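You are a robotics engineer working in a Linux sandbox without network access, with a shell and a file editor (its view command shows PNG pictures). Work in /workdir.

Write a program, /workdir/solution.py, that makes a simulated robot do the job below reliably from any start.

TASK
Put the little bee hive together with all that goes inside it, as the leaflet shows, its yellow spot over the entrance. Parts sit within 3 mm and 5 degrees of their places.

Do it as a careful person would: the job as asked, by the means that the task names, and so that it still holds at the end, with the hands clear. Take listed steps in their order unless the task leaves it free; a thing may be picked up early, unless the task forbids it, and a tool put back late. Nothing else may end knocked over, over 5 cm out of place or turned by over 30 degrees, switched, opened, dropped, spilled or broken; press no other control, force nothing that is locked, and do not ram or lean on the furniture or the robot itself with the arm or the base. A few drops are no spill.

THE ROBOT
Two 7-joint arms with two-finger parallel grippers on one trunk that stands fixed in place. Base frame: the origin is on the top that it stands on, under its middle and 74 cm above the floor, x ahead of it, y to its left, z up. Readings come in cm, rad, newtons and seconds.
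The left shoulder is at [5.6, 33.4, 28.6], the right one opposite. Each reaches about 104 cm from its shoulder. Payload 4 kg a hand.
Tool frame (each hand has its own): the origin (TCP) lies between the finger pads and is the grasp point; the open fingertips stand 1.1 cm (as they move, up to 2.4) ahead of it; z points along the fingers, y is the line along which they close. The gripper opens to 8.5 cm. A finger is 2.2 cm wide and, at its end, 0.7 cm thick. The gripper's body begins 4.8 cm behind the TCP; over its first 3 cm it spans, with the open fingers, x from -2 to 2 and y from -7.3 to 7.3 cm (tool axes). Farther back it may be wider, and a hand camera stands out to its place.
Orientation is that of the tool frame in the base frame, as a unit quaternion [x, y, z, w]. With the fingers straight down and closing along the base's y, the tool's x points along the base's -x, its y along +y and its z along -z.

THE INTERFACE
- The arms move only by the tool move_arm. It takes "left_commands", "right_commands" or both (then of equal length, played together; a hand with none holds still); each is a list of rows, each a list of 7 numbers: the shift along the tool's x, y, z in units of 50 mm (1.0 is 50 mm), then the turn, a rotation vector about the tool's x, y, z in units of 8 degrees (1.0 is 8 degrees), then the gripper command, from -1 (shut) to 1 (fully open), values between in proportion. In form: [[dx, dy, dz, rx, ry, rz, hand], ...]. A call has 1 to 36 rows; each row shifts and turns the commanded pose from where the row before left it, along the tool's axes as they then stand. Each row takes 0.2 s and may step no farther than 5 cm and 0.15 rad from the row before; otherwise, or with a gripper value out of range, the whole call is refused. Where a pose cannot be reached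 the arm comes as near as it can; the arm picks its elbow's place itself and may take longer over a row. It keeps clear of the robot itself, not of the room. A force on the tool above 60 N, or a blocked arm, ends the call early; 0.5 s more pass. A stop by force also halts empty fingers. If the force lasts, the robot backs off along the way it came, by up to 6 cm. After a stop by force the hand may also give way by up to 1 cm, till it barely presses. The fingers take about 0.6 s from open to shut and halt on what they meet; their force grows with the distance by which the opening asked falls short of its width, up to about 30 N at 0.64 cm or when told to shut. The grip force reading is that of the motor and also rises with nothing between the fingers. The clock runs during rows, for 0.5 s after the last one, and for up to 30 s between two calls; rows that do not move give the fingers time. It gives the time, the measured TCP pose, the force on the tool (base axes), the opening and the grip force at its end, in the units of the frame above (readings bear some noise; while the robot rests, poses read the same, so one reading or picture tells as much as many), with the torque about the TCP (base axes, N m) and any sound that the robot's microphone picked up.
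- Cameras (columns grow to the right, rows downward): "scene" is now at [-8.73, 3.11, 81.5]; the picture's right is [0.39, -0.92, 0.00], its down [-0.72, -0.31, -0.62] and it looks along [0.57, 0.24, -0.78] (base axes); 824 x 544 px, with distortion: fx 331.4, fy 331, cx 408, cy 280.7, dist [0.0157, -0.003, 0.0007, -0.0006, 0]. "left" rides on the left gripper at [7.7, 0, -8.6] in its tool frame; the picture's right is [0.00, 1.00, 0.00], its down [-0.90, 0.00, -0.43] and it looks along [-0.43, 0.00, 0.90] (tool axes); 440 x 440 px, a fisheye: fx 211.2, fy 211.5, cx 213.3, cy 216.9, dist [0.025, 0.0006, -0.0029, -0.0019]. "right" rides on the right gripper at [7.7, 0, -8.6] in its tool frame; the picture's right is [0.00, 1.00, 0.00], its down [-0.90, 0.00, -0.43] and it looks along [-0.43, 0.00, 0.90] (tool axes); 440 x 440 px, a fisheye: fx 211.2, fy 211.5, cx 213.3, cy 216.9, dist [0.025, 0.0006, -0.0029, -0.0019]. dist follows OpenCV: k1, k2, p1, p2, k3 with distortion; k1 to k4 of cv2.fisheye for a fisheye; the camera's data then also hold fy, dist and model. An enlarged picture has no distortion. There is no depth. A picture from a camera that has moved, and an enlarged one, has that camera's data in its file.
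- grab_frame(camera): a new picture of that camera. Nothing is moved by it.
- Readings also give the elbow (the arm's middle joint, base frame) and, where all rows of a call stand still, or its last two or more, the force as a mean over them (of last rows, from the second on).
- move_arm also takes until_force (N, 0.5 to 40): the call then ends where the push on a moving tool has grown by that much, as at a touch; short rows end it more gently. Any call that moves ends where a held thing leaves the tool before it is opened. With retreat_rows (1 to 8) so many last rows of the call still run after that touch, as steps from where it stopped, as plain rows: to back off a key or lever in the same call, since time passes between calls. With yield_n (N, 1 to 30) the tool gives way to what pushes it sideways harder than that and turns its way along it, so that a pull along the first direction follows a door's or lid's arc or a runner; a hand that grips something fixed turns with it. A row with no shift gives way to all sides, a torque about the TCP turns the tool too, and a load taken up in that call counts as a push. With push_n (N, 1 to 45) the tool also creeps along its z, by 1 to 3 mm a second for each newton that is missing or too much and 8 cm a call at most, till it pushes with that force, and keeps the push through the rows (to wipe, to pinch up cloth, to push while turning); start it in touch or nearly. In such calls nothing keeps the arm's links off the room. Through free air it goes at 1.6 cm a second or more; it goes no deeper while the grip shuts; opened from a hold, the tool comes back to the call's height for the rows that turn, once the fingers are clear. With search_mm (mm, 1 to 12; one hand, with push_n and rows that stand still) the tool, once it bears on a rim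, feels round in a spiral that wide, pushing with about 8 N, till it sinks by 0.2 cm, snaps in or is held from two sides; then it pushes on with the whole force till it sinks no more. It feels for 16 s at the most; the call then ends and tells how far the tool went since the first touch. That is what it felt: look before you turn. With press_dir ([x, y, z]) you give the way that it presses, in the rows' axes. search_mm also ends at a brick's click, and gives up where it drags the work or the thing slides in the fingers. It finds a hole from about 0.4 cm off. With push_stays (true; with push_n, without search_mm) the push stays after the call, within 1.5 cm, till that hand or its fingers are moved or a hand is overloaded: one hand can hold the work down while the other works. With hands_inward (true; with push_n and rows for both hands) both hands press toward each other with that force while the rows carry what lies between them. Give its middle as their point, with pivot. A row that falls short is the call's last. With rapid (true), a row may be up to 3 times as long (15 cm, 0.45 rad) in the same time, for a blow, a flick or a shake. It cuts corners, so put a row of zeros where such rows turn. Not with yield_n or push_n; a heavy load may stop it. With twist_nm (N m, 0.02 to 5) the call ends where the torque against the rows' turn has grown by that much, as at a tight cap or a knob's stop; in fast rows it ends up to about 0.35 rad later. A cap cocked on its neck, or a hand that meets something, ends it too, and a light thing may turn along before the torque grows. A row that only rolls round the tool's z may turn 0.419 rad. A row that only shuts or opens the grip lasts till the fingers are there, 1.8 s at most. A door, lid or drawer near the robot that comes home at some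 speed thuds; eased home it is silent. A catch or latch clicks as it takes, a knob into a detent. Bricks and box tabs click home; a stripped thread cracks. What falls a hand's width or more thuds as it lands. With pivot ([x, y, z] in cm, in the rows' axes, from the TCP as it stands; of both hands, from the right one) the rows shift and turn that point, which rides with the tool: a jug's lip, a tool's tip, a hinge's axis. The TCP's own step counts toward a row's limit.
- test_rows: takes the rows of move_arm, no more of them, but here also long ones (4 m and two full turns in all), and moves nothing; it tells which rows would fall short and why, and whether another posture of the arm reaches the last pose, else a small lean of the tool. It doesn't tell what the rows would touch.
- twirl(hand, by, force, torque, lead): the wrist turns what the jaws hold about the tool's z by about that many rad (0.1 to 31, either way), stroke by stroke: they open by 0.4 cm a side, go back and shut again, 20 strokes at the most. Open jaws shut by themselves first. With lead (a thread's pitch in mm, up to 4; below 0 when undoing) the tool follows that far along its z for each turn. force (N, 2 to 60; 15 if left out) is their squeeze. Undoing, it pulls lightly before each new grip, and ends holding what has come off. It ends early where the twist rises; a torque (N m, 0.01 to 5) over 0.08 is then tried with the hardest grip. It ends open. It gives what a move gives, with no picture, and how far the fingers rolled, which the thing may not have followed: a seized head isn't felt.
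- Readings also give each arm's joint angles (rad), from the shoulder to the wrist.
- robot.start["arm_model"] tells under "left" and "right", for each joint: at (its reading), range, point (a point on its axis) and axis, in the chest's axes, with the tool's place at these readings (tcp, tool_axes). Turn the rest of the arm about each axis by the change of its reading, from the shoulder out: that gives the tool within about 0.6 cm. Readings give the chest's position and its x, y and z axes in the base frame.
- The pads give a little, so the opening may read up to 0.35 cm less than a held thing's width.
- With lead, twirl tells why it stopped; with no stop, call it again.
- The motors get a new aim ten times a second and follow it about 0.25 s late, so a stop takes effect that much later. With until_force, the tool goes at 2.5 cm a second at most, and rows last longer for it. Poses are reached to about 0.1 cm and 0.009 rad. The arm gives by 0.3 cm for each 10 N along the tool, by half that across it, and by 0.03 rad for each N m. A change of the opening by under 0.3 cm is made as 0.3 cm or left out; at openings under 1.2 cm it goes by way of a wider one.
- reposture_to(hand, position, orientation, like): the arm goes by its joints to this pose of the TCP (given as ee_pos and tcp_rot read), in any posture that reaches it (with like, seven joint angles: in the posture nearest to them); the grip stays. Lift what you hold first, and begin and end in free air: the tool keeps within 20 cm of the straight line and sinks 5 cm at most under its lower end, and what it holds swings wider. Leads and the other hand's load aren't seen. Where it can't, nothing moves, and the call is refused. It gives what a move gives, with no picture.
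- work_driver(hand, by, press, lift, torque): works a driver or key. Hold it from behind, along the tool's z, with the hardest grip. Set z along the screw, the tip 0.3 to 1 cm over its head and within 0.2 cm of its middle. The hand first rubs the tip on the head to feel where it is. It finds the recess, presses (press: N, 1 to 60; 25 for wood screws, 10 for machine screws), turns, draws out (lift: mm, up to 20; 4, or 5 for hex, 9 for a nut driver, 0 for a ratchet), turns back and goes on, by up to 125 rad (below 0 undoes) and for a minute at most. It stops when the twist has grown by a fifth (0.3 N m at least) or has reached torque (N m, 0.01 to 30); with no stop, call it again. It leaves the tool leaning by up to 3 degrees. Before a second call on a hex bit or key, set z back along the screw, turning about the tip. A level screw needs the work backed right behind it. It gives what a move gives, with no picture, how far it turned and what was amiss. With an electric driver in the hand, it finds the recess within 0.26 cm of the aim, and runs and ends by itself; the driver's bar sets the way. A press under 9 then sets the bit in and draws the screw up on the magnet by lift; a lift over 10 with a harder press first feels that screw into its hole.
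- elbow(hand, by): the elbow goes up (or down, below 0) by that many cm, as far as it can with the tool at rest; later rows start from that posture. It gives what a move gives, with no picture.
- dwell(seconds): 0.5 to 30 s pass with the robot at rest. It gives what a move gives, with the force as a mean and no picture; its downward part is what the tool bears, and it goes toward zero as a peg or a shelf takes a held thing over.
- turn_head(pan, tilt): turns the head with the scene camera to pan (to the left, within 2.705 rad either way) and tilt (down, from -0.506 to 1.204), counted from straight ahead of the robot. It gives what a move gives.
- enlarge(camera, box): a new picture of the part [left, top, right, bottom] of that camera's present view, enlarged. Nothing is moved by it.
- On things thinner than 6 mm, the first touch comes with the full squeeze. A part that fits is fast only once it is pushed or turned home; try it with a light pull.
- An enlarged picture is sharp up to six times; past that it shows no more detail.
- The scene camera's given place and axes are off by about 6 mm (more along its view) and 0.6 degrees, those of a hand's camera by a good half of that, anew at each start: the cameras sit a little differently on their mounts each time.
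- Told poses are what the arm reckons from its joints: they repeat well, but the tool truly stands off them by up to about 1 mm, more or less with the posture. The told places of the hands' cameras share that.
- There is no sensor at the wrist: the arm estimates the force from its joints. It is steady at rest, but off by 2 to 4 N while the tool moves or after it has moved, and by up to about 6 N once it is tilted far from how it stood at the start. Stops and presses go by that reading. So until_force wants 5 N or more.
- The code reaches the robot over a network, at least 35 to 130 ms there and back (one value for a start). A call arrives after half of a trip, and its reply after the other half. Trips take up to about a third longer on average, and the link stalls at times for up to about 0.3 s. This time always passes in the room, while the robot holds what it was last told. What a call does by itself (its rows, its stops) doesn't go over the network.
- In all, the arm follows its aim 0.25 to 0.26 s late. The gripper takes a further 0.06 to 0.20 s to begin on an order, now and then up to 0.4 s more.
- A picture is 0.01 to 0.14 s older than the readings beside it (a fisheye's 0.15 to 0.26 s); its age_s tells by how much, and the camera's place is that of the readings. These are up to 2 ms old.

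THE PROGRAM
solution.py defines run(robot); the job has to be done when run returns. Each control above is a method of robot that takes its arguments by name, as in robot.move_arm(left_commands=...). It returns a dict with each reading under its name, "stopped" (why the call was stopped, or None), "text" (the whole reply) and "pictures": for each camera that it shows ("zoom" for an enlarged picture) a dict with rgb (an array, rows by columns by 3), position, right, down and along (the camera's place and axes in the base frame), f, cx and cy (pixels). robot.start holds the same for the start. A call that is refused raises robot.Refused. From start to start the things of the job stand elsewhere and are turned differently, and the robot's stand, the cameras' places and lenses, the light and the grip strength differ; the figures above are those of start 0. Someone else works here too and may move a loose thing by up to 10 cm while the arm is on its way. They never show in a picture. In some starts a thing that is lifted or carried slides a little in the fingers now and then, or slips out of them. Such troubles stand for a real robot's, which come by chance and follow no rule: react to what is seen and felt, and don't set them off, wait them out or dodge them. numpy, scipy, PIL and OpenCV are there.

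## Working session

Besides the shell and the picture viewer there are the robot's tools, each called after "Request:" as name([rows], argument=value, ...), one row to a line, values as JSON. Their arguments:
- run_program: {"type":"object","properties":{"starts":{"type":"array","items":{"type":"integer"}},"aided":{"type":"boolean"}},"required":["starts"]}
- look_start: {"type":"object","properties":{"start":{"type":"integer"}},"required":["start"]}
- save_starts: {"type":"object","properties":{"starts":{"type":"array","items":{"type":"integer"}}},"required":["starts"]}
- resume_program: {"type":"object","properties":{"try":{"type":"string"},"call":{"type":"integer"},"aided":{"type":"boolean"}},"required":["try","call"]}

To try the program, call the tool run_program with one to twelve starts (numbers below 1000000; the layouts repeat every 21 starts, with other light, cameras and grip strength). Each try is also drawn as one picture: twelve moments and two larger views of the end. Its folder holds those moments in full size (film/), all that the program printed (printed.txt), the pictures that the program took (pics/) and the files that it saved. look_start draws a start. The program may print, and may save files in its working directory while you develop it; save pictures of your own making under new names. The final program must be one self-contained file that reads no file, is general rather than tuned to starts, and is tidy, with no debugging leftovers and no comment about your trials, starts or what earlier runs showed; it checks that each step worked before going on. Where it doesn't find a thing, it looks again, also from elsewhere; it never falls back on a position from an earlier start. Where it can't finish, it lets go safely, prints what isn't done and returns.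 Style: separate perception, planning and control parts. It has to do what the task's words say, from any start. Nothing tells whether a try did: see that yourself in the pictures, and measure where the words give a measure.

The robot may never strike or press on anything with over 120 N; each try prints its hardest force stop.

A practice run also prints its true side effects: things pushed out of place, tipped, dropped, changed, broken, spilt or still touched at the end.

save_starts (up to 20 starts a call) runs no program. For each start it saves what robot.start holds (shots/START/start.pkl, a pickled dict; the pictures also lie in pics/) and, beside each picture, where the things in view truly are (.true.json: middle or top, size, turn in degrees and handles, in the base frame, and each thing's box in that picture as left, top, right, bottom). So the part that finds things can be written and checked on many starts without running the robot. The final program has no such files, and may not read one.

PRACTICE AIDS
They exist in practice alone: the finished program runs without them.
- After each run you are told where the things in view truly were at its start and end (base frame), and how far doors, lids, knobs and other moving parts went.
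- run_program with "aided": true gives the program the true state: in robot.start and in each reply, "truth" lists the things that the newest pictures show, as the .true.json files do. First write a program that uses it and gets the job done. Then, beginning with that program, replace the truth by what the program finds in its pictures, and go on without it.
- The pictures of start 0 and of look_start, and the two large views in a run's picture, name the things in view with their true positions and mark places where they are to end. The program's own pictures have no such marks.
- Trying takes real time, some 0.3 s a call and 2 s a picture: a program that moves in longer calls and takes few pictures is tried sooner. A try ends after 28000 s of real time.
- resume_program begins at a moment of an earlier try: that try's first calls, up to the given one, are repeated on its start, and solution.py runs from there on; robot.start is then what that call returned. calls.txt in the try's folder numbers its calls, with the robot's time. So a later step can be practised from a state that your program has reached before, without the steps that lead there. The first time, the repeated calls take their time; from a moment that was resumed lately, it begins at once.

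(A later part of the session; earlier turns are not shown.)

```bash
cd /workdir; ls; wc -l src/*; cat dev/mk.sh; cat src/a_geometry* src/b_kit*
```

```text
dev
pics
runs
shots
solution.py
src
start0
   245 src/a_geometry.py
   127 src/b_kit.py
    77 src/c_robot.py
    60 src/d_view.py
   628 src/e_percept.py
   421 src/f_planning.py
   117 src/g_control.py
   407 src/h_job.py
  2082 total
#!/bin/bash
cd /workdir; cat src/*.py "$@" > solution.py; python3 -m py_compile solution.py; rm -rf __pycache__
"""Puts a little bee hive together with two arms and three cameras.

Lengths are in cm and angles in rad. A pose is a 4 x 4 matrix in the base frame.
The sections are: geometry, the kit, perception, planning, control and the job.
"""
from dataclasses import dataclass, field, replace
from functools import cached_property, lru_cache
from itertools import chain, cycle, islice, permutations, product

import cv2
import numpy as np
from scipy.spatial import ConvexHull
from scipy.spatial.transform import Rotation

# ======================================================================== geometry

X, Y, Z = np.eye(3)


def pose(position=(0, 0, 0), turn=(0, 0, 0)):
    """The pose with this position and this rotation vector or matrix."""
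    turn = np.asarray(turn, float)
    result = np.eye(4)
    result[:3, :3] = turn if turn.ndim == 2 else cv2.Rodrigues(turn)[0]
    result[:3, 3] = position
    return result


def inverse(frame):
    return pose(-frame[:3, :3].T @ frame[:3, 3], frame[:3, :3].T)


def transform(frame, points):
    return np.asarray(points) @ frame[:3, :3].T + frame[:3, 3]


def shifted(frame, shift):
    return pose(shift) @ frame


def turned(frame, turn, pivot):
    """The frame after a turn about a point."""
    return pose(pivot, turn) @ pose(-np.asarray(pivot)) @ frame


def turn_of(frame):
    return Rotation.from_matrix(frame[:3, :3]).as_rotvec()


def angle_between(one, other):
    return np.linalg.norm(turn_of(inverse(one) @ other))


def length(vectors):
    return np.linalg.norm(vectors, axis=-1)


def unit(vectors):
    return vectors / (length(vectors)[..., None] + 1e-12)


def tilt_of(frame):
    return np.arccos(np.clip(frame[2, 2], -1, 1))


def bounds(points, margin=0.0):
    return points.min(0) - margin, points.max(0) + margin


def box_round(points, margin=0.0):
    return np.array(list(product(*np.transpose(bounds(points, margin)))))


def grid(area, step):
    """Points all over an area, as columns by rows by 2."""
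    return np.stack(np.meshgrid(*(np.arange(low, high, step) for low, high in np.transpose(area)), indexing="ij"), -1)


def span(half, middle=0.0):
    return middle - half, middle + half


def steps(reach, step):
    """Evenly spaced values from -reach to reach, with 0 among them."""
    count = int(round(reach / step))
    return np.arange(-count, count + 1) * step


def box(xs, ys, zs, material):
    return np.array(list(product(xs, ys, zs)), float), material


def prism(axis, ends, section, material):
    """A convex section drawn along an axis (0, 1 or 2)."""
    return np.array([np.insert(corner, axis, end) for end in ends
                     for corner in np.asarray(section, float)]), material


def circle(radius, middle=(0, 0), corners=24):
    angles = np.arange(corners) * 2 * np.pi / corners
    return radius * np.c_[np.cos(angles), np.sin(angles)] + middle


def rounded_box(half_x, half_y, height, radius, material):
    ways = unit(np.array([X, Y, Z, (1, 1, 1), *permutations((0, 1, np.sqrt(3)))]))
    corner = np.array([half_x, half_y, height / 2]) - radius + radius * ways
    return np.concatenate([corner * signs for signs in product((-1, 1), repeat=3)]) + Z * height / 2, material


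class Shape:
    """A union of convex solids, each given by its corners and its material."""

    def __init__(self, solids):
        self.hulls = [ConvexHull(corners) for corners, _ in solids]
        self.materials = np.array([material for _, material in solids])
        planes = [hull.equations[np.unique(hull.equations.round(4) + 0.0, axis=0, return_index=True)[1]]
                  for hull in self.hulls]
        self.batches = []
        for count in sorted({len(each) for each in planes}):
            members = [k for k, each in enumerate(planes) if len(each) == count]
            self.batches.append((members, np.array([planes[k] for k in members], np.float32)))
        corners = np.concatenate([corners for corners, _ in solids])
        self.corners = corners[ConvexHull(corners).vertices]
        self.low, self.high = corners.min(0), corners.max(0)
        self.middle = (self.low + self.high) / 2
        self.radius = length(corners - self.middle).max()

    def distances(self, points):
        """Points by solids: about how far each point lies outside each solid."""
        result = np.empty((len(points), len(self.hulls)), np.float32)
        for members, planes in self.batches:
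            heights = planes[..., :3].transpose(1, 0, 2) @ points.T.astype(np.float32)
            result[:, members] = (heights + planes[..., 3].T[..., None]).max(0).T
        return result

    def solid_at(self, points):
        distances = self.distances(points)
        return np.where(distances.min(1) < 0, distances.argmin(1), -1)

    def cast(self, origin, rays, swell=0.0):
        """How far each unit ray goes before it meets the shape."""
        depth = np.full(len(rays), np.inf, np.float32)
        offset = self.middle - origin
        near = np.flatnonzero(offset @ offset - (rays @ offset) ** 2 < (self.radius + 2 * abs(swell)) ** 2)
        for _, planes in self.batches if len(near) else ():
            room = (swell - planes[..., 3] - planes[..., :3] @ origin.astype(np.float32)).T[..., None]
            rate = planes[..., :3].transpose(1, 0, 2) @ rays[near].T.astype(np.float32)
            rate[np.abs(rate) < 1e-7] = 1e-7
            reach = room / rate
            enter, leave = np.where(rate < 0, reach, 0).max(0), np.where(rate > 0, reach, np.inf).min(0)
            depth[near] = np.minimum(depth[near], np.where(enter < leave, enter, np.inf).min(0))
        return depth

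    @cached_property
    def edges(self):
        """Points along the edges: place, direction and the normals of the two faces."""
        spacing = np.clip(self.radius / 25, 0.2, 1.0)
        rows = []
        for k, hull in enumerate(self.hulls):
            normals = hull.equations[:, :3]
            for face, (corners, neighbours) in enumerate(zip(hull.simplices, hull.neighbors)):
                for opposite, other in enumerate(neighbours):
                    if other > face and normals[face] @ normals[other] < 0.9995:
                        start, end = hull.points[np.delete(corners, opposite)]
                        count = max(1, round(length(end - start) / spacing))
                        rows += [(start + (end - start) * (i + 0.5) / count, unit(end - start),
                                  normals[face], normals[other], (k, k, k)) for i in range(count)]
        place, way, one, two, owner = np.array(rows).transpose(1, 0, 2)
        owner = owner[:, 0].astype(int)
        beside, other_side, beyond = (self.solid_at(place + 0.03 * shift)
                                      for shift in (one - two, two - one, one + two))
        alike = lambda solid: (solid >= 0) & (solid != owner) & (self.materials[solid] == self.materials[owner])
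        seam = (alike(beside) & (other_side < 0) | alike(other_side) & (beside < 0)) & (beyond < 0)
        buried = (beside >= 0) & (other_side >= 0) & (beyond >= 0)
        keep = ~(seam & ((one * two).sum(1) < 0.8)) & ~buried
        return place[keep], way[keep], one[keep], two[keep]

    @cached_property
    def faces(self):
        """Points spread over the open surface: place, normal and material."""
        random = np.random.default_rng(0)
        triangles = np.concatenate([hull.points[hull.simplices] for hull in self.hulls])
        normals = np.concatenate([hull.equations[:, :3] for hull in self.hulls])
        materials = np.repeat(self.materials, [len(hull.simplices) for hull in self.hulls])
        areas = length(np.cross(triangles[:, 1] - triangles[:, 0], triangles[:, 2] - triangles[:, 0]))
        chosen = random.choice(len(areas), 900, p=areas / areas.sum())
        place = np.einsum("nk,nkd->nd", random.dirichlet((1, 1, 1), len(chosen)), triangles[chosen])
        bare = self.solid_at(place + 0.02 * normals[chosen]) < 0
        return place[bare], normals[chosen][bare], materials[chosen][bare]

    @cached_property
    def skin(self):
        """Points that stand for the shape in tests for room."""
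        return np.concatenate([*(hull.points for hull in self.hulls), self.edges[0][::2], self.faces[0][:200]])

    @cached_property
    def lies(self):
        """The poses in which it rests on the plane z = 0, on each of its six sides; upright first."""
        planes, result = ConvexHull(self.corners).equations, []
        for down in (-Z, X, -X, Y, -Y, Z):
            plane = planes[(planes[:, :3] @ down / -(planes[:, :3] @ self.middle + planes[:, 3])).argmax()]
            result.append(pose(-Z * plane[3], Rotation.align_vectors([-Z], [plane[:3]])[0].as_matrix()))
        return result

    def in_sight(self, eye, points):
        """Which of the shape's own points it does not hide from the eye."""
        rays = points - eye
        return self.cast(eye, unit(rays), -0.002) > length(rays) - 0.06

    def edges_in_sight(self, eye, among=slice(None)):
        """Creases that face the eye and the outlines of round faces."""
        place, _, one, two = (each[among] for each in self.edges)
        first, second = ((eye - place) * one).sum(1) > 0, ((eye - place) * two).sum(1) > 0
        shown = np.where((one * two).sum(1) < 0.8, first | second, first != second)
        shown[shown] = self.in_sight(eye, place[shown])
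        return shown

    def faces_in_sight(self, eye, among=slice(None)):
        place, normal, _ = (each[among] for each in self.faces)
        shown = (unit(eye - place) * normal).sum(1) > 0.15
        shown[shown] = self.in_sight(eye, place[shown])
        return shown


def gap(some, others, enough):
    """The least distance between two lists of (shape, pose), below 0 where they overlap; at most enough."""
    least = enough
    for one, other in product(some, others):
        if length(transform(one[1], one[0].middle) - transform(other[1], other[0].middle)) \
                > one[0].radius + other[0].radius + enough:
            continue
        for (probe, probe_pose), (shape, frame) in ((one, other), (other, one)):
            points = transform(inverse(frame) @ probe_pose, probe.skin)
            points = points[((points > shape.low - enough) & (points < shape.high + enough)).all(1)]
            if len(points):
                least = min(least, shape.distances(points).min())
    return least


def heights(solids, spots):
    """How high the solids reach over each spot."""
    eye, flat = np.append(spots.mean((0, 1)), 2000.0), spots.reshape(-1, 2)
    rays = unit(np.c_[flat, np.zeros(len(flat))] - eye)
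    depth = np.min([shape.cast(transform(inverse(frame), eye), rays @ frame[:3, :3]) for shape, frame in solids], 0)
    return np.maximum(eye[2] + depth * rays[:, 2], 0).reshape(spots.shape[:2])


# ======================================================================== the kit
# Each part has its origin under its middle; x points to the hive's front, z up.

SIDES = (-1, 1)
FRAME_SLOTS = (1.3, -1.4, -4.1, -6.8)
GROOVE, FEEDER_SLOT, ENTRANCE = 3.1, 6.0, -4.45
SMALL_HOLE, BIG_HOLE = -2.75, 5.0
BOARD_HEIGHT = 0.9
FIXTURES, ROUND = ("board", "rack"), ("cork", "plug")


def rack_solids():
    """The blocks that keep the frames upright and the plug's socket, in the board's frame."""
    cuts = [-41, *(edge for y in (-39, -34, -29, -24) for edge in span(0.8, y)), -19.3, -18.7, -17]
    outer, inner = (circle(radius, (11.5, 4), 8) for radius in (1.1, 0.8))
    return [*(box(span(0.4, x), ys, (BOARD_HEIGHT, 3.3), "wood") for x in (5.5, 11.5) for ys in zip(cuts[::2], cuts[1::2])),
            *(prism(2, (BOARD_HEIGHT, 3.55), [outer[k - 1], outer[k], inner[k], inner[k - 1]], "wood") for k in range(8))]


def floor_solids():
    middle, rim = -1.25, (1.2, 2.6)
    cleat = np.array([(0.08, 1.2), (0.08, 2.8), (0.52, 3.53), (1.02, 3.53), (1.02, 1.2)])
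    solids = [box(span(8.75), span(10.6), (0, 1.2), "cream"),
              box(span(0.6, middle - 5.8), span(9.5), rim, "cream"),
              box(span(0.6, middle + 5.8), (-9.5, ENTRANCE - 3.1), rim, "cream"),
              box(span(0.6, middle + 5.8), (ENTRANCE + 3.1, 9.5), rim, "cream"),
              prism(1, span(5), cleat * (-1, 1) + (middle - 6.4, 0), "cream"),
              prism(1, (2, 7), cleat + (middle + 6.4, 0), "cream")]
    for side in SIDES:
        solids += [box(span(5.2, middle), span(0.6, side * 8.9), rim, "cream"),
                   prism(0, span(3, middle), (cleat + (9.5, 0)) * (side, 1), "cream")]
    return solids


def block_solids():
    return [box(span(0.6), span(3), (0.77, 1.4), "red"),
            *(box(span(0.6), (side * 0.9, side * 3), (0, 0.77), "red") for side in SIDES)]


def body_solids():
    cuts = [-9.5, *(edge for y in sorted((*FRAME_SLOTS, FEEDER_SLOT)) for edge in span(0.79, y)), 9.5]
    rail = np.array([(0.25, 0), (0.25, 9.85), (0.4, 10), (0.57, 10), (0.57, 0)])
    solids = [prism(0, (6.3, 6.41), circle(1.7, (ENTRANCE, 4.5)), "yellow")]
    for side in SIDES:
        lining = span(0.3, side * 5.5)
        solids += [box(span(5.2), span(0.6, side * 8.9), (0, 10), "blue"),
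                   box(span(0.3, side * 6.1), span(9.5), (0, 10), "blue"),
                   box(lining, span(9.5), (0, 9.35), "wood")]
        solids += [prism(0, lining, [(a, 9.35), (a, 9.8), (a + 0.2 * (a > -9), 10),
                                     (b - 0.2 * (b < 9), 10), (b, 9.8), (b, 9.35)], "wood")
                   for a, b in zip(cuts[::2], cuts[1::2])]
        solids += [prism(0, span(0.2, side * 5), rail * (way, 1) + (GROOVE, 0), "wood") for way in SIDES]
    return solids


def excluder_solids():
    return [box(span(5.1), span(0.2), (10.6, 12.1), "green"),
            box(span(4.2), span(0.2), (0, 1.6), "green"),
            box(span(4.2), span(0.19), (1.6, 10.6), "grid"),
            *(box(span(0.45, side * 4.65), span(0.2), (0, 10.6), "green") for side in SIDES)]


def frame_solids():
    return [box(span(5.7), span(0.7), (8.6, 10.1), "wood"),
            box(span(4.23), span(0.69), (0, 0.6), "wood"),
            box(span(4.23), span(0.15), (0.6, 8.6), "wax"),
            *(box((side * 4.23, side * 4.76), span(0.69), (0, 8.6), "wood") for side in SIDES)]


def feeder_solids():
    solids = [box(span(5), span(2.1), (0, 0.35), "orange")]
    for side in SIDES:
        solids += [box(span(5), span(0.15, side * 1.95), (0.35, 7.5), "orange"),
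                   box(span(0.15, side * 4.85), span(1.8), (0.35, 7.5), "orange"),
                   box(span(0.35, side * 5.35), span(0.7), (6, 7.5), "orange")]
    return solids


def crown_solids():
    solids = [box(span(5.8), span(8.9), (1.2, 1.77), "wood"),
              prism(2, (1.7, 1.78), circle(0.68, (0, SMALL_HOLE)), "hole"),
              prism(2, (1.7, 1.78), circle(1.17, (0, BIG_HOLE)), "hole")]
    for side in SIDES:
        solids += [box(span(0.3, side * 6.1), span(9.5), (0, 3.7), "wood"),
                   box(span(5.8), span(0.3, side * 9.2), (0, 3.7), "wood")]
    return solids


def cork_solids():
    return [prism(2, (0, 0.7), circle(1.13), "wood"), prism(2, (0.7, 2.1), circle(1.6), "wood")]


def plug_solids():
    cell = [(*corner, z) for radius, z in ((0.2, 0), (0.45, 0.6), (0.45, 1.75)) for corner in circle(radius, corners=16)]
    return [(np.array(cell), "cell"), prism(2, (1.75, 2.5), circle(0.6), "yellow"), prism(2, (2.5, 3.8), circle(1.1), "yellow")]


def roof_solids():
    solids = [box(span(7.19), span(10.28), (4.57, 5.17), "tin"), box(span(0.88), span(5.9), (5.17, 7.2), "cream"),
              box(span(6.6), span(9.7), (4.5, 4.57), "cream")]
    for side in SIDES:
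        solids += [box((side * 6.6, side * 7.19), span(10.28), (0, 4.57), "cream"),
                   box(span(6.6), (side * 9.7, side * 10.28), (0, 4.57), "cream")]
    return solids


SHAPES = {
    "board": Shape([box(span(16), span(43), (0, BOARD_HEIGHT), "slate")]),
    "rack": Shape(rack_solids()),
    "floor": Shape(floor_solids()),
    "block": Shape(block_solids()),
    "body": Shape(body_solids()),
    "excluder": Shape(excluder_solids()),
    "frame": Shape(frame_solids()),
    "feeder": Shape(feeder_solids()),
    "fondant": Shape([rounded_box(4.45, 1.6, 6.8, 0.3, "white")]),
    "crown": Shape(crown_solids()),
    "cork": Shape(cork_solids()),
    "plug": Shape(plug_solids()),
    "roof": Shape(roof_solids()),
}

# The table, and the room on the robot's side of the board in which the leaflet stands; in the board's frame.
KEEP_OUT = Shape([box(span(45), span(70), (-3, 0), "table"),
                  prism(1, (-24, 45), [(-15.5, 0), (-32, 27.5), (-45, 27.5), (-45, 0)], "leaflet")])
```

```bash
cd /workdir; cat src/c_robot* src/d_view* src/g_control*
```

```text
# ======================================================================== the robot's build

HANDS = {"left": 1, "right": -1}
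UPPER_ARM, FOREARM, WRIST_TO_TCP, ARM_RADIUS = 42.1, 31.4, 31.0, 5.5
FULL_OPENING = 8.5
FACING = pose(turn=np.diag([1.0, -1.0, -1.0]))  # fingers down, the hand's camera on the far side
CAMERA_POD = Shape([box((3, 10.3), span(2.6), (-13.5, -8.0), "robot")])


def other_hand(hand):
    return "right" if hand == "left" else "left"


def shoulder(hand):
    return np.array([6.0, 33.2 * HANDS[hand], 28.6])


def fingertip(opening):
    """How far the fingertips stand ahead of the TCP."""
    return np.sqrt(5.67 ** 2 - (opening / 2 - 0.55) ** 2) - 3.2


@lru_cache(maxsize=None)
def gripper(opening):
    half, tip = opening / 2, fingertip(opening)
    links = np.array([(half + 0.1, tip - 3.5), (half + 2.5, tip - 3.5), (max(half + 3.2, 6.8), -6.0),
                      (6.8, -9.5), (0, -9.5), (max(half - 2.2, 0), -4.6)])
    solids = [box(span(2.6), span(4.3), (-9, -4.8), "robot"),
              prism(2, (-WRIST_TO_TCP, -8.3), circle(4.6, corners=12), "robot"),
              prism(2, span(6, -WRIST_TO_TCP), circle(6.5, corners=12), "robot")]
    for side in SIDES:
        solids += [box(span(1.1), span(0.35, side * (half + 0.35)), (tip - 3.75, tip), "robot"),
                   box(span(0.75), span(0.71, side * (half + 0.71)), (tip - 3.75, tip - 0.65), "robot"),
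                   prism(0, span(2), links * (side, 1), "robot")]
    return Shape(solids)


def hand_solids(tool, opening, with_pod=True):
    return [(gripper(round(float(opening), 1)), tool)] + [(CAMERA_POD, tool)] * with_pod


def wrist_of(tool):
    return transform(tool, -WRIST_TO_TCP * Z)


def lean_and_roll(tool):
    """Splits an orientation into a lean of the fingers from straight down and a roll from FACING."""
    axis = np.cross(-Z, tool[:3, 2])
    lean = unit(axis) * np.arctan2(length(axis), -tool[2, 2])
    upright = pose(turn=-lean) @ tool
    return np.append(lean, np.arctan2(upright[1, 0], upright[0, 0]))


def tool_pose(position, angles):
    """The inverse of lean_and_roll."""
    return pose(position, angles[:3]) @ pose(turn=Z * angles[3]) @ FACING


def between(start, end, share):
    """A pose on the way from one to another; the wrist never rolls through its stop."""
    mix = lambda one, other: one + (other - one) * share
    return tool_pose(mix(start[:3, 3], end[:3, 3]), mix(lean_and_roll(start), lean_and_roll(end)))


def within_reach(hand, tool):
    """Whether the arm gets to a pose with its elbow high and the wrist's joints well within their ranges."""
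    line = wrist_of(tool) - shoulder(hand)
    distance, way = length(line), unit(line)
    if not 28 < distance < UPPER_ARM + FOREARM - 1.5:
        return False
    along = (UPPER_ARM ** 2 - FOREARM ** 2 + distance ** 2) / (2 * distance)
    forearm = unit(line - way * along - unit(Z - way * way[2]) * np.sqrt(UPPER_ARM ** 2 - along ** 2))
    x, y, z = forearm @ tool[:3, :3]
    downward = unit(tool[:3, 2] - forearm * z) @ unit(forearm * forearm[2] - Z)
    return -0.39 < z < 0.95 and downward > -0.6 and max(abs(np.arctan2(y, x)), abs(lean_and_roll(tool)[3])) < 2.7


# ======================================================================== perception

class Lens:
    """Maps points in a camera's frame to pixels and back."""

    def __init__(self, picture):
        self.focal = np.array([picture["f"], picture.get("fy", picture["f"])])
        self.centre = np.array([picture["cx"], picture["cy"]])
        self.size = np.array(picture["rgb"].shape[1::-1])
        self.fisheye = picture.get("model") == "fisheye"
        self.dist = picture.get("dist")

    def pixels(self, points):
        x, y, z, k = points[..., 0], points[..., 1], points[..., 2], self.dist
        if self.fisheye:
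            radius = np.hypot(x, y) + 1e-9
            angle = np.minimum(np.arctan2(radius, z), 1.5)
            scale = angle * np.polyval([*k[::-1], 1], angle * angle) / radius
            x, y = x * scale, y * scale
        else:
            x, y = x / np.maximum(z, 1e-3), y / np.maximum(z, 1e-3)
            if k is not None:
                r2 = np.minimum(x * x + y * y, 4)
                scale = np.polyval([k[4], k[1], k[0], 1], r2)
                x, y = (x * scale + 2 * k[2] * x * y + k[3] * (r2 + 2 * x * x),
                        y * scale + k[2] * (r2 + 2 * y * y) + 2 * k[3] * x * y)
        return np.stack([x, y], -1) * self.focal + self.centre

    def rays(self, pixels):
        flat = (pixels - self.centre) / self.focal
        for _ in range(5):
            radius = np.minimum(length(flat)[..., None], 1.5) + 1e-9
            rays = np.concatenate([unit(flat) * np.sin(radius), np.cos(radius)] if self.fisheye
                                  else [flat, np.ones_like(radius)], -1)
            flat = flat + (pixels - self.pixels(rays)) / self.focal
        return unit(rays)

    def shows(self, pixels):
        inside = ((pixels > 4) & (pixels < self.size - 5)).all(-1)
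        return inside & (length(pixels - self.centre) < 1.03 * self.focal[0]) if self.fisheye else inside

    def window(self, points):
        """The box to enlarge so that it shows these points, or None if the plain picture does as well."""
        flat = points[:, :2] / np.maximum(points[:, 2:], 1e-3)
        low, high = flat.min(0), flat.max(0)
        half = self.size / 2 * max(((high - low) / self.size).max(), 1 / (6 * self.focal[0]))
        if self.size[0] / (2 * half[0]) < 1.15 * self.focal[0]:
            return None
        grid = np.stack(np.meshgrid(steps(1, 0.5), steps(1, 0.5)), -1) * half + (low + high) / 2
        pixels = self.pixels(np.dstack([grid, np.ones(grid.shape[:2])]))
        first = np.maximum([pixels[:, 0, 0].max(), pixels[0, :, 1].max()], 0)
        last = np.minimum([pixels[:, -1, 0].min(), pixels[-1, :, 1].min()], self.size)
        return [int(value) for value in (*first, *last)] if (last - first > 20).all() else None


def camera_pose(picture):
    axes = Rotation.from_matrix(np.c_[picture["right"], picture["down"], picture["along"]])
    return pose(picture["position"], axes.as_matrix())


# ======================================================================== control

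FAST, CARRYING, GENTLE, CREEPING = 4.8, 3.0, 1.0, 0.25  # cm a row


class Rig:
    """Moves the arms and the fingers and takes the pictures."""

    def __init__(self, robot):
        self.robot, self.reading = robot, robot.start
        self.opening = dict.fromkeys(HANDS, FULL_OPENING)
        self.aim = {hand: self.tool(hand) for hand in HANDS}  # the orientation last commanded
        pictures = robot.start["pictures"]
        self.lenses = {camera: Lens(pictures[camera]) for camera in (*HANDS, "scene")}
        self.mounts = {hand: inverse(self.tool(hand)) @ camera_pose(pictures[hand]) for hand in HANDS}
        self.head = camera_pose(pictures["scene"])

    def tool(self, hand):
        return pose(self.reading[f"{hand}_ee_pos"], Rotation.from_quat(self.reading[f"{hand}_tcp_rot"]).as_matrix())

    def width(self, hand):
        return self.reading[f"{hand}_grip_width"]

    def force(self, hand):
        return np.array(self.reading[f"{hand}_ft_force"])

    def still_row(self, hand):
        return [0.0] * 6 + [2 * self.opening[hand] / FULL_OPENING - 1]

    def rows(self, hand, waypoints, speed):
        """Eased rows from the present pose through the waypoints, and the orientation that each commands."""
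        here, aim = self.tool(hand), self.aim[hand]
        lag = pose(turn=here[:3, :3].T @ aim[:3, :3])
        rows, last = [], here
        for goal in waypoints:
            sweep = length(lean_and_roll(goal) - lean_and_roll(here))
            effort = max(length(goal[:3, 3] - here[:3, 3]) / speed, sweep / min(0.115, speed / 25))
            count = int(np.ceil(1.5 * effort)) if effort > 1 else 1
            for share in np.arange(1, count + 1) / count:
                point = between(here, goal, share * share * (3 - 2 * share))
                shift = aim[:3, :3].T @ (point[:3, 3] - last[:3, 3])
                turn = turn_of(inverse(aim) @ point @ lag)
                last, aim = point, point @ lag
                rows.append(([*map(float, shift / 5), *map(float, np.degrees(turn) / 8), self.still_row(hand)[6]], aim))
            here = goal
        return rows

    def move(self, paths, speed=FAST, guard=None, rest=0):
        """Takes hands through their waypoints. Returns why the move was stopped, or None."""
        plans = {hand: self.rows(hand, waypoints, speed) for hand, waypoints in paths.items()}
        count = max(map(len, plans.values())) + rest
        for hand, plan in plans.items():
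            plan += [(self.still_row(hand), plan[-1][1])] * (count - len(plan))
        for first in range(0, count, 36):
            batch = {hand: plan[first:first + 36] for hand, plan in plans.items()}
            self.reading = self.robot.move_arm(
                **{f"{hand}_commands": [row for row, _ in plan] for hand, plan in batch.items()},
                **({"until_force": guard} if guard else {}))
            stopped = self.reading["stopped"]
            for hand, plan in batch.items():
                aims = [aim for _, aim in plan]
                if stopped:
                    self.aim[hand] = min([self.aim[hand], *aims], key=lambda aim: self.offset(hand, aim))
                else:
                    self.aim[hand] = aims[-1]
            if stopped:
                return stopped
        return None

    def offset(self, hand, goal):
        """How far the tool is from a pose; a turn counts as the way of a point 10 cm out."""
        here = self.tool(hand)
        return length(goal[:3, 3] - here[:3, 3]) + 10 * angle_between(here, goal)

    def settle(self, hand, goal, point):
        """Works off the arm's friction until a point that rides with the tool is over where the goal puts it."""
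        local = transform(inverse(goal), point)
        for _ in range(3):
            here = self.tool(hand)
            miss = point - transform(here, local)
            level = angle_between(here, goal) < 0.01
            if level and length(miss[:2]) < 0.05:
                break
            stopped = self.move({hand: [shifted(here, miss) if level else goal]}, GENTLE, rest=1)
            if stopped:
                return stopped
        return None

    def jaws(self, hand, opening):
        self.opening[hand] = float(np.clip(opening, 0, FULL_OPENING))
        self.reading = self.robot.move_arm(**{f"{hand}_commands": [self.still_row(hand)]})

    def raise_elbow(self, hand, goal):
        """Goes to a pose in the posture with the elbow up and the wrist unwound."""
        line = goal[:3, 3] - shoulder(hand)
        self.reading = self.robot.reposture_to(
            hand=hand, position=goal[:3, 3].tolist(),
            orientation=Rotation.from_matrix(goal[:3, :3]).as_quat().tolist(),
            like=[float(-HANDS[hand] * np.arctan2(line[1], line[0])), 0.2, 0.0, 1.55, 0.0, 1.1, 0.0])
        self.aim[hand] = self.tool(hand) if self.offset(hand, goal) > 0.6 else goal

    def face(self, point):
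        """Turns the head to a point."""
        line = point - self.head[:3, 3]
        self.reading = self.robot.turn_head(pan=float(np.arctan2(point[1], point[0])),
                                            tilt=float(np.arctan2(-line[2], length(line[:2]))))
        self.head = camera_pose(self.picture("scene"))

    def picture(self, camera, points=None):
        """A picture, enlarged to the points if any are given."""
        place = self.head if camera == "scene" else self.tool(camera) @ self.mounts[camera]
        window = None if points is None else self.lenses[camera].window(transform(inverse(place), points))
        if window is None:
            return self.robot.grab_frame(camera=camera)["pictures"][camera]
        return self.robot.enlarge(camera=camera, box=window)["pictures"]["zoom"]
```

```bash
cd /workdir; cat src/h_job*
```

```text
# ======================================================================== the job

WORK_AREA = np.array([(39, -40, 0), (83, 64, 8)], float)  # the part of the table that both arms serve
ATTEMPTS = 14
GUARD = 8.0  # N
GATE = 0.8  # a part over its entry, for the last look before it goes in
NUDGES = 0.08 * np.array([0 * X, -X, X, 0 * X, -Y, Y])  # off the seat, for one try after another
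SWING = 0.025  # of a part whose foot has caught in its guides


class Job:
    def __init__(self, robot):
        self.rig, self.scene = Rig(robot), Scene()
        self.planner = Planner(self.scene)
        self.hand = "left"  # the one at work
        self.held = None  # the plan of the part that is in a hand
        self.home = None  # the tool's pose where it took that part up
        self.least_width = 0.0  # of the fingers while the part is between them
        self.rolls = cycle((0, 1.3, -1.3, 0.6, 1.9, -0.6))  # of the hand for one look after another
        self.doubts = []

    # -------------------------------------------------------------------- looking

    def look(self, camera, points=None):
        rig = self.rig
        solids = [solid for hand in HANDS for solid in hand_solids(rig.tool(hand), rig.width(hand), hand != camera)]
        limbs = np.concatenate([np.linspace(rig.reading[f"{hand}_elbow"], joint, 10) for hand in HANDS
                                for joint in (shoulder(hand), wrist_of(rig.tool(hand)))])
        return View(rig.picture(camera, points), self.scene.mounts[camera], solids, limbs)

    def look_at_seat(self, plan):
        """Views of a part and its seat from the hand at work, the idle hand and the head."""
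        near = np.concatenate([plan.thing.corners, transform(plan.seat(plan.entry), plan.thing.shape.corners)])
        return [self.look(self.hand, box_round(near, 2)),
                self.look(other_hand(self.hand), box_round(np.concatenate([near, plan.base.corners]), 0.5)),
                self.look("scene", box_round(np.concatenate([near, self.scene.hive[0].corners]), 0.5))]

    def clear_view(self):
        """Brings both arms up and aside, elbows high, and turns the head to the table."""
        rig = self.rig
        rig.move({hand: [shifted(rig.tool(hand), Z * (36 - rig.tool(hand)[2, 3])),
                         pose((48, 36 * side, 36), rig.tool(hand)[:3, :3])] for hand, side in HANDS.items()})
        for hand, side in HANDS.items():
            rig.raise_elbow(hand, pose((52, 42 * side, 34), -0.26 * Y) @ FACING)
        rig.face(WORK_AREA.mean(0))

    def survey(self):
        """Finds the whole kit: the large parts with the head, then all of it from above."""
        rig, scene = self.rig, self.scene
        area, views = WORK_AREA[:, :2], []
        for aside, height in ((21, 22), (13, 27), (29, 25)):
            head = self.look("scene", box_round(WORK_AREA))
            scene.discover([head], LANDMARKS, area)
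            middle = np.mean(bounds(scene.corners) if len(scene.things) > 2 else WORK_AREA, 0)
            hands = []
            for roll in (0, 1.4, -1.4) if aside > 20 else (0, 1.4):
                rig.move({hand: [station(middle + Y * aside * side, roll * side, height)]
                          for hand, side in HANDS.items()}, rest=3)
                hands += [self.look(hand) for hand in HANDS]
            scene.discover(hands, LANDMARKS, area)
            scene.calibrate(head, hands)
            views = [*views[:7], head, *hands]
            scene.discover(views, KIT, area)
            if not scene.missing(KIT):
                scene.refine(views)
                scene.hive = [scene.one("floor")]
                return
        raise Impasse("not found: " + ", ".join(scene.missing(KIT)))

    def search(self, thing, seat):
        """Finds a part that is not where it should be: round its last place first, then all over the board."""
        scene, last = self.scene, thing.middle
        thing.settled = False
        patches = transform(scene.one("board").pose, np.outer((-33, -11, 11, 33), Y))
        views = []
        for point, reach in ((last, 13), (last, 17), *((patch, 21) for patch in patches[length(patches - last).argsort()])):
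            aside = point[1] - scene.hive[0].middle[1]
            self.take_turn(self.hand if aside * HANDS[self.hand] > -12 else other_hand(self.hand))
            area = scene.area(point, reach)
            region = box_round(np.c_[area, (0, 12)])
            views = views[:2] if point is last else []
            for _ in range(2):
                self.travel(self.hand, self.planner.lookout(self.hand, point, next(self.rolls)), FULL_OPENING)
                views.append(self.look(self.hand, region))
            views += [self.look(other_hand(self.hand), region), self.look("scene", region)]
            if scene.hive_evidence(views) < SURE:
                scene.trace_hive(views)
            if scene.recover(views, thing, area, [thing.pose, seat()]):
                return
        raise Impasse(f"the {thing.kind} is nowhere to be seen")

    # -------------------------------------------------------------------- moving

    def check(self, stopped):
        """Notes where the held part has got to, and whether it is still held."""
        plan = self.held
        if plan and plan.hand == self.hand:
            plan.thing.pose = self.rig.tool(plan.hand) @ inverse(plan.grip.tool)
        if plan and (self.rig.width(plan.hand) < self.least_width or "left the tool" in (stopped or "")):
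            self.held = None
            self.scene.let_fall(plan.thing)
            raise Setback("the part slipped out")

    def go(self, waypoints, speed, hand=None, rest=2):
        stopped = self.rig.move({hand or self.hand: waypoints}, speed, rest=rest)
        self.check(stopped)
        if stopped:
            raise Setback(stopped)

    def feel_towards(self, goal, speed, guard=GUARD):
        """Moves until the hand or its load meets something. True if it got to the goal."""
        rig = self.rig
        before, last_stop = rig.force(self.hand), None
        for _ in range(3):
            stopped = rig.move({self.hand: [goal]}, speed, guard)
            self.check(stopped)
            if not stopped or length(rig.force(self.hand) - before) > 0.7 * guard \
                    or last_stop is not None and rig.offset(self.hand, last_stop) < 0.4:
                break
            last_stop = rig.tool(self.hand)
        return not stopped

    def rise(self, height, speed=GENTLE):
        self.go([shifted(self.rig.tool(self.hand), Z * height)], speed, rest=0)

    def way_to(self, hand, goal, load, room, rise=0.0):
        rig, other = self.rig, other_hand(hand)
        carried = self.held.thing if self.held and self.held.hand == hand else None
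        way = route(hand, rig.tool(hand), goal, load,
                    self.planner.obstacles(carried) + hand_solids(rig.tool(other), rig.width(other)), room, rise)
        if way is None:
            raise Setback("there is no way for the hand")
        return way

    def travel(self, hand, goal, opening):
        """Takes an empty hand to a pose, over everything in between."""
        rig = self.rig
        if rig.offset(hand, goal) > 1 or abs(rig.opening[hand] - opening) > 0.3:
            way = self.way_to(hand, goal, lambda tool: hand_solids(tool, opening), EMPTY_ROOM)
            rig.opening[hand] = opening
            self.go(way, FAST, hand, rest=3)

    def take_turn(self, hand):
        """Gives the work to one hand; the other goes to watch."""
        self.hand = hand
        self.travel(other_hand(hand), self.planner.post(other_hand(hand)), FULL_OPENING)

    def carry(self, goal):
        """Lifts the held part free, all the way with care where it is in the hive, and takes it to a pose."""
        part, hive = self.held.thing.corners, np.concatenate([thing.corners for thing in self.scene.hive])
        low, high = bounds(hive)
        inside = ((part.mean(0) > low) & (part.mean(0) < high))[:2].all()
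        height = max(2.0, (high[2] + 0.5 - part[:, 2].min()) * inside)
        if not self.feel_towards(shifted(self.rig.tool(self.hand), Z * height), GENTLE, 2 * GUARD):
            raise Setback("the part is stuck")
        rise = max(LIFT - height, 0) if self.home is not None else 0
        self.go(self.way_to(self.hand, goal, self.held.load, LOADED_ROOM, rise), CARRYING)
        if self.rig.offset(self.hand, goal) > 2:
            raise Setback("the arm falls short")

    # -------------------------------------------------------------------- taking

    def pick(self, plan):
        """Takes a part up. False if it turned out to lie elsewhere and needs a new plan."""
        scene, thing, planned = self.scene, plan.thing, plan.grasp
        self.take_turn(plan.hand)
        self.travel(self.hand, plan.drawn_back(planned), plan.opening)
        views = [self.look(self.hand, box_round(thing.corners, 3)), self.look("scene", box_round(scene.corners))]
        if not thing.settled or tilt_of(thing.pose) > 0.1:
            views += [self.look(camera, box_round(thing.corners, 5)) for camera in (other_hand(self.hand), "scene")]
        scene.refresh(views)
        if not scene.confirm(views, thing):
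            raise Setback("the part is not where it was")
        if length(plan.grasp[:3, 3] - planned[:3, 3]) > 1 or angle_between(plan.grasp, planned) > 0.15:
            return False
        self.grasp(plan)
        self.home = self.rig.tool(self.hand)
        return True

    def grasp(self, plan):
        """Brings the fingers round a part from just off it, sees that it is between them, and shuts them."""
        rig, thing = self.rig, plan.thing
        self.go([plan.drawn_back(plan.grasp)], 1.5 * GENTLE, rest=0)
        if rig.offset(self.hand, plan.drawn_back(plan.grasp)) > 1:
            raise Setback("the arm falls short")
        self.feel_towards(plan.grasp, GENTLE / 2)
        views = [self.look(self.hand, box_round(thing.corners, 2)), self.look("scene", box_round(thing.corners, 4))]
        if not self.scene.confirm(views, thing) or rig.offset(self.hand, plan.grasp) > 0.9:
            raise Setback("the part is not between the fingers")
        self.squeeze(plan.grip.width, HANDLING[thing.kind].soft)
        self.held, thing.settled = plan, False

    def squeeze(self, width, soft):
        """Shuts the fingers on a part; on a soft one by small steps, and only until it is held."""
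        rig = self.rig
        for opening in np.arange(width + 0.27, width - 0.7, -0.31) if soft else (0,):
            rig.jaws(self.hand, opening)
            if rig.width(self.hand) < width and rig.reading[f"{self.hand}_grasp_force"] > 4.5:
                break
        if not max(width - 0.38, 0.12) < rig.width(self.hand) < width + 0.3:
            raise Setback("the fingers did not close on the part")
        self.least_width = 0.7 * opening + 0.3 * rig.width(self.hand)

    def hand_over(self, step, giver):
        """Holds a part out and takes it with the other hand. Returns that hand's plan."""
        rig, thing, planned = self.rig, giver.thing, giver.taker
        self.carry(giver.tool())
        self.hand, tool = planned.hand, rig.tool(giver.hand)
        try:
            self.travel(self.hand, planned.drawn_back(planned.grasp, STAGE), planned.opening)
            self.measure(giver, [self.look(camera, box_round(thing.corners, 3)) for camera in (*HANDS, "scene")])
            taker = next((plan for plan in self.planner.takers(step, giver, tool) if within_reach(plan.hand, plan.grasp)
                          and angle_between(plan.grasp, rig.tool(self.hand)) < 0.45), None)
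            if taker is None:
                raise Setback("the part cannot be taken over as it is held")
            rig.opening[self.hand] = taker.opening
            self.grasp(taker)
        except Setback:
            self.back_off(STAGE)
            self.take_turn(giver.hand)
            raise
        self.home = None
        self.let_go(giver, STAGE)
        self.take_turn(taker.hand)
        return taker

    def let_go(self, plan, room=HOVER):
        self.held = None if self.held is plan else self.held
        self.rig.jaws(plan.hand, plan.released)
        self.go([plan.drawn_back(self.rig.tool(plan.hand), room)], 1.5 * GENTLE, plan.hand)

    def back_off(self, distance):
        """Opens the empty hand and draws it back along its fingers."""
        rig = self.rig
        rig.jaws(self.hand, max(rig.opening[self.hand], rig.width(self.hand) + 0.6, 1.6))
        rig.move({self.hand: [rig.tool(self.hand) @ pose(-distance * Z)]}, 1.5 * GENTLE)

    def put_down(self):
        """Sets the held part down where it was taken up, or else at a free spot."""
        goal = self.planner.resting_place(self.held) if self.home is None else self.home
        if self.rig.offset(self.hand, goal) > 2.5:
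            self.carry(shifted(goal, Z * LIFT))
        self.feel_towards(shifted(goal, -0.1 * Z), GENTLE / 2)
        self.let_go(self.held)

    def shove(self, thing):
        """Pushes a part that no grip can get at to where there is more room, if that can be done."""
        if found := self.planner.shove(thing):
            hand, (above, start, end, away) = found
            self.take_turn(hand)
            self.travel(hand, above, 0)
            if self.feel_towards(start, GENTLE / 2):
                self.feel_towards(end, GENTLE / 2)
            self.go([shifted(self.rig.tool(hand), (away - end)[:3, 3])], GENTLE)

    # -------------------------------------------------------------------- fitting

    def measure(self, plan, views=None):
        """Sees how the part sits in the fingers and where the hive stands."""
        tool, before = self.rig.tool(plan.hand), plan.thing.pose
        if not self.scene.measure(views or self.look_at_seat(plan), plan.thing, tool):
            plan.thing.pose = before
            raise Setback("the held part or the hive cannot be made out")
        plan.grip = replace(plan.grip, tool=inverse(plan.thing.pose) @ tool)

    def settle(self, goal, point):
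        stopped = self.rig.settle(self.hand, goal, point)
        self.check(stopped)
        return not stopped

    def align(self, plan):
        """Brings the part upright to the gate, right over its entry. False if it can't."""
        gate = plan.entry + GATE
        for _ in range(4):
            if not self.feel_towards(plan.tool(gate), GENTLE / 2):
                return False
            self.measure(plan)
            miss = plan.thing.corners - transform(plan.seat(gate), plan.thing.shape.corners)
            if length(miss * (1, 1, 0.5)).max() < 0.3:
                return self.settle(plan.tool(gate), plan.seat(gate)[:3, 3])
        return False

    def sink(self, goal, speed):
        """Lowers the part to a pose. False if it catches on the way."""
        return self.feel_towards(goal, speed) and self.rig.tool(self.hand)[2, 3] < goal[2, 3] + 0.3

    def slide(self, plan, height):
        """Lets the part down in its guides; where its foot catches, swings that to one wall and then to the other."""
        if self.sink(plan.tool(height), GENTLE / 2):
            return True
        self.rise(0.8)
        self.measure(plan)
        axis = plan.seat()[:3, 1]
        away = -np.sign(np.cross(Z, plan.thing.pose[:3, 2]) @ axis)
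        for side in (away, -away):
            above = plan.thing.pose[2, 3] - plan.seat()[2, 3]
            tools = [turned(tool, side * SWING * axis, tool[:3, 3]) for tool in (plan.tool(above), plan.tool(height))]
            if self.feel_towards(tools[0], GENTLE / 2) and self.sink(tools[1], CREEPING):
                return True
            self.rise(0.8)
            self.measure(plan)
        return False

    def centre(self, plan, height):
        """Lowers the part in its guides and brings its top right over the seat. False if it doesn't hang there."""
        tool, top = plan.tool(height), Z * plan.thing.shape.high[2]
        if not self.feel_towards(tool, GENTLE / 2):
            return False
        self.measure(plan)
        point = transform(tool @ inverse(plan.grip.tool), top)
        miss = (transform(plan.seat(), top) - point) * (1, 1, 0)
        return seated(plan.thing, plan.seat(height), slack=2.5) and self.settle(shifted(tool, miss), point + miss)

    def touch_down(self, goal, press=0.0):
        """Sets the part down on its place, pushes it home if it needs that, and eases off."""
        before = self.rig.force(self.hand)
        self.feel_towards(shifted(goal, -Z * (0.1 + 0.04 * press)), CREEPING, max(press, GUARD))
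        push = (self.rig.force(self.hand) - before)[2]
        if push > 5:
            self.rise(0.03 * (push - 2), CREEPING)

    def lower(self, plan):
        """Lets the part down from the gate. True if it may be let go where it then is."""
        drop = self.planner.drop(plan)
        if drop is None:
            raise Setback("the part sits badly in the fingers")
        if plan.entry < drop + 3 or self.sink(plan.tool(plan.entry - 0.5), CREEPING) and self.slide(plan, drop + 0.8):
            if drop == 0:
                self.touch_down(plan.tool(), plan.press)
            elif self.centre(plan, drop):
                return True
        self.measure(plan)
        return seated(plan.thing, plan.seat())

    def insert(self, plan):
        """Takes the held part to the hive, lets it into its seat and sees how it sits there."""
        self.carry(plan.tool(plan.entry + APPROACH))
        self.measure(plan)
        place = plan.place
        for nudge in NUDGES:
            plan.place = shifted(place, nudge)
            if self.align(plan) and self.lower(plan):
                break
            self.rise(max(plan.seat(plan.entry + GATE + 0.5)[2, 3] - plan.thing.pose[2, 3], 0.5))
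        else:
            raise Setback("the part does not go in")
        self.let_go(plan)
        plan.thing.pose = plan.seat()
        if not self.scene.measure(self.look_at_seat(plan), plan.thing):
            raise Setback("the part is not at its seat")

    def build_in(self, step):
        """Brings the next part to its seat, whatever happens to it on the way."""
        thing, seat, lost = self.planner.next_part(step), lambda: self.planner.seat(step), False
        for _ in range(ATTEMPTS):
            try:
                if lost:
                    self.put_down() if self.held else self.back_off(3)
                    self.search(thing, seat)
                elif plan := self.planner.plan(step, thing):
                    if self.pick(plan):
                        self.insert(self.hand_over(step, plan) if plan.taker else plan)
                elif seated(thing, seat(), slack=2):
                    break
                else:
                    self.shove(thing)
                    self.search(thing, seat)
                lost = False
            except Setback:
                lost = True
            if not lost and seated(thing, seat()):
                break
        if self.held or not seated(thing, seat(), slack=2):
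            raise Impasse(f"the {step.kind} could not be brought to its seat")
        if not seated(thing, seat(), slack=1.15):
            self.doubts.append(step.kind)
        self.scene.take_in(thing, seat())

    def stand_back(self):
        """Leaves both hands empty and clear of the hive."""
        if self.held:
            self.feel_towards(shifted(self.rig.tool(self.hand), -Z * self.held.thing.corners[:, 2].min()), GENTLE)
            self.let_go(self.held)
        for hand in HANDS if self.scene.hive else ():
            self.travel(hand, self.planner.post(hand), FULL_OPENING)


def run(robot):
    job, left = Job(robot), list(STEPS)
    try:
        job.clear_view()
        job.survey()
        while left:
            job.build_in(left[0])
            left.pop(0)
    except (Impasse, robot.Refused) as reason:
        print(f"Stopped: {reason}. Not in place: {', '.join(step.kind for step in left)}.")
    try:
        job.stand_back()
    except (Setback, robot.Refused) as reason:
        print(f"The hands could not go back to their posts: {reason}.")
    if job.doubts:
        print(f"Not quite in place: {', '.join(job.doubts)}.")
    elif not left:
        print("The hive is together.")
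```

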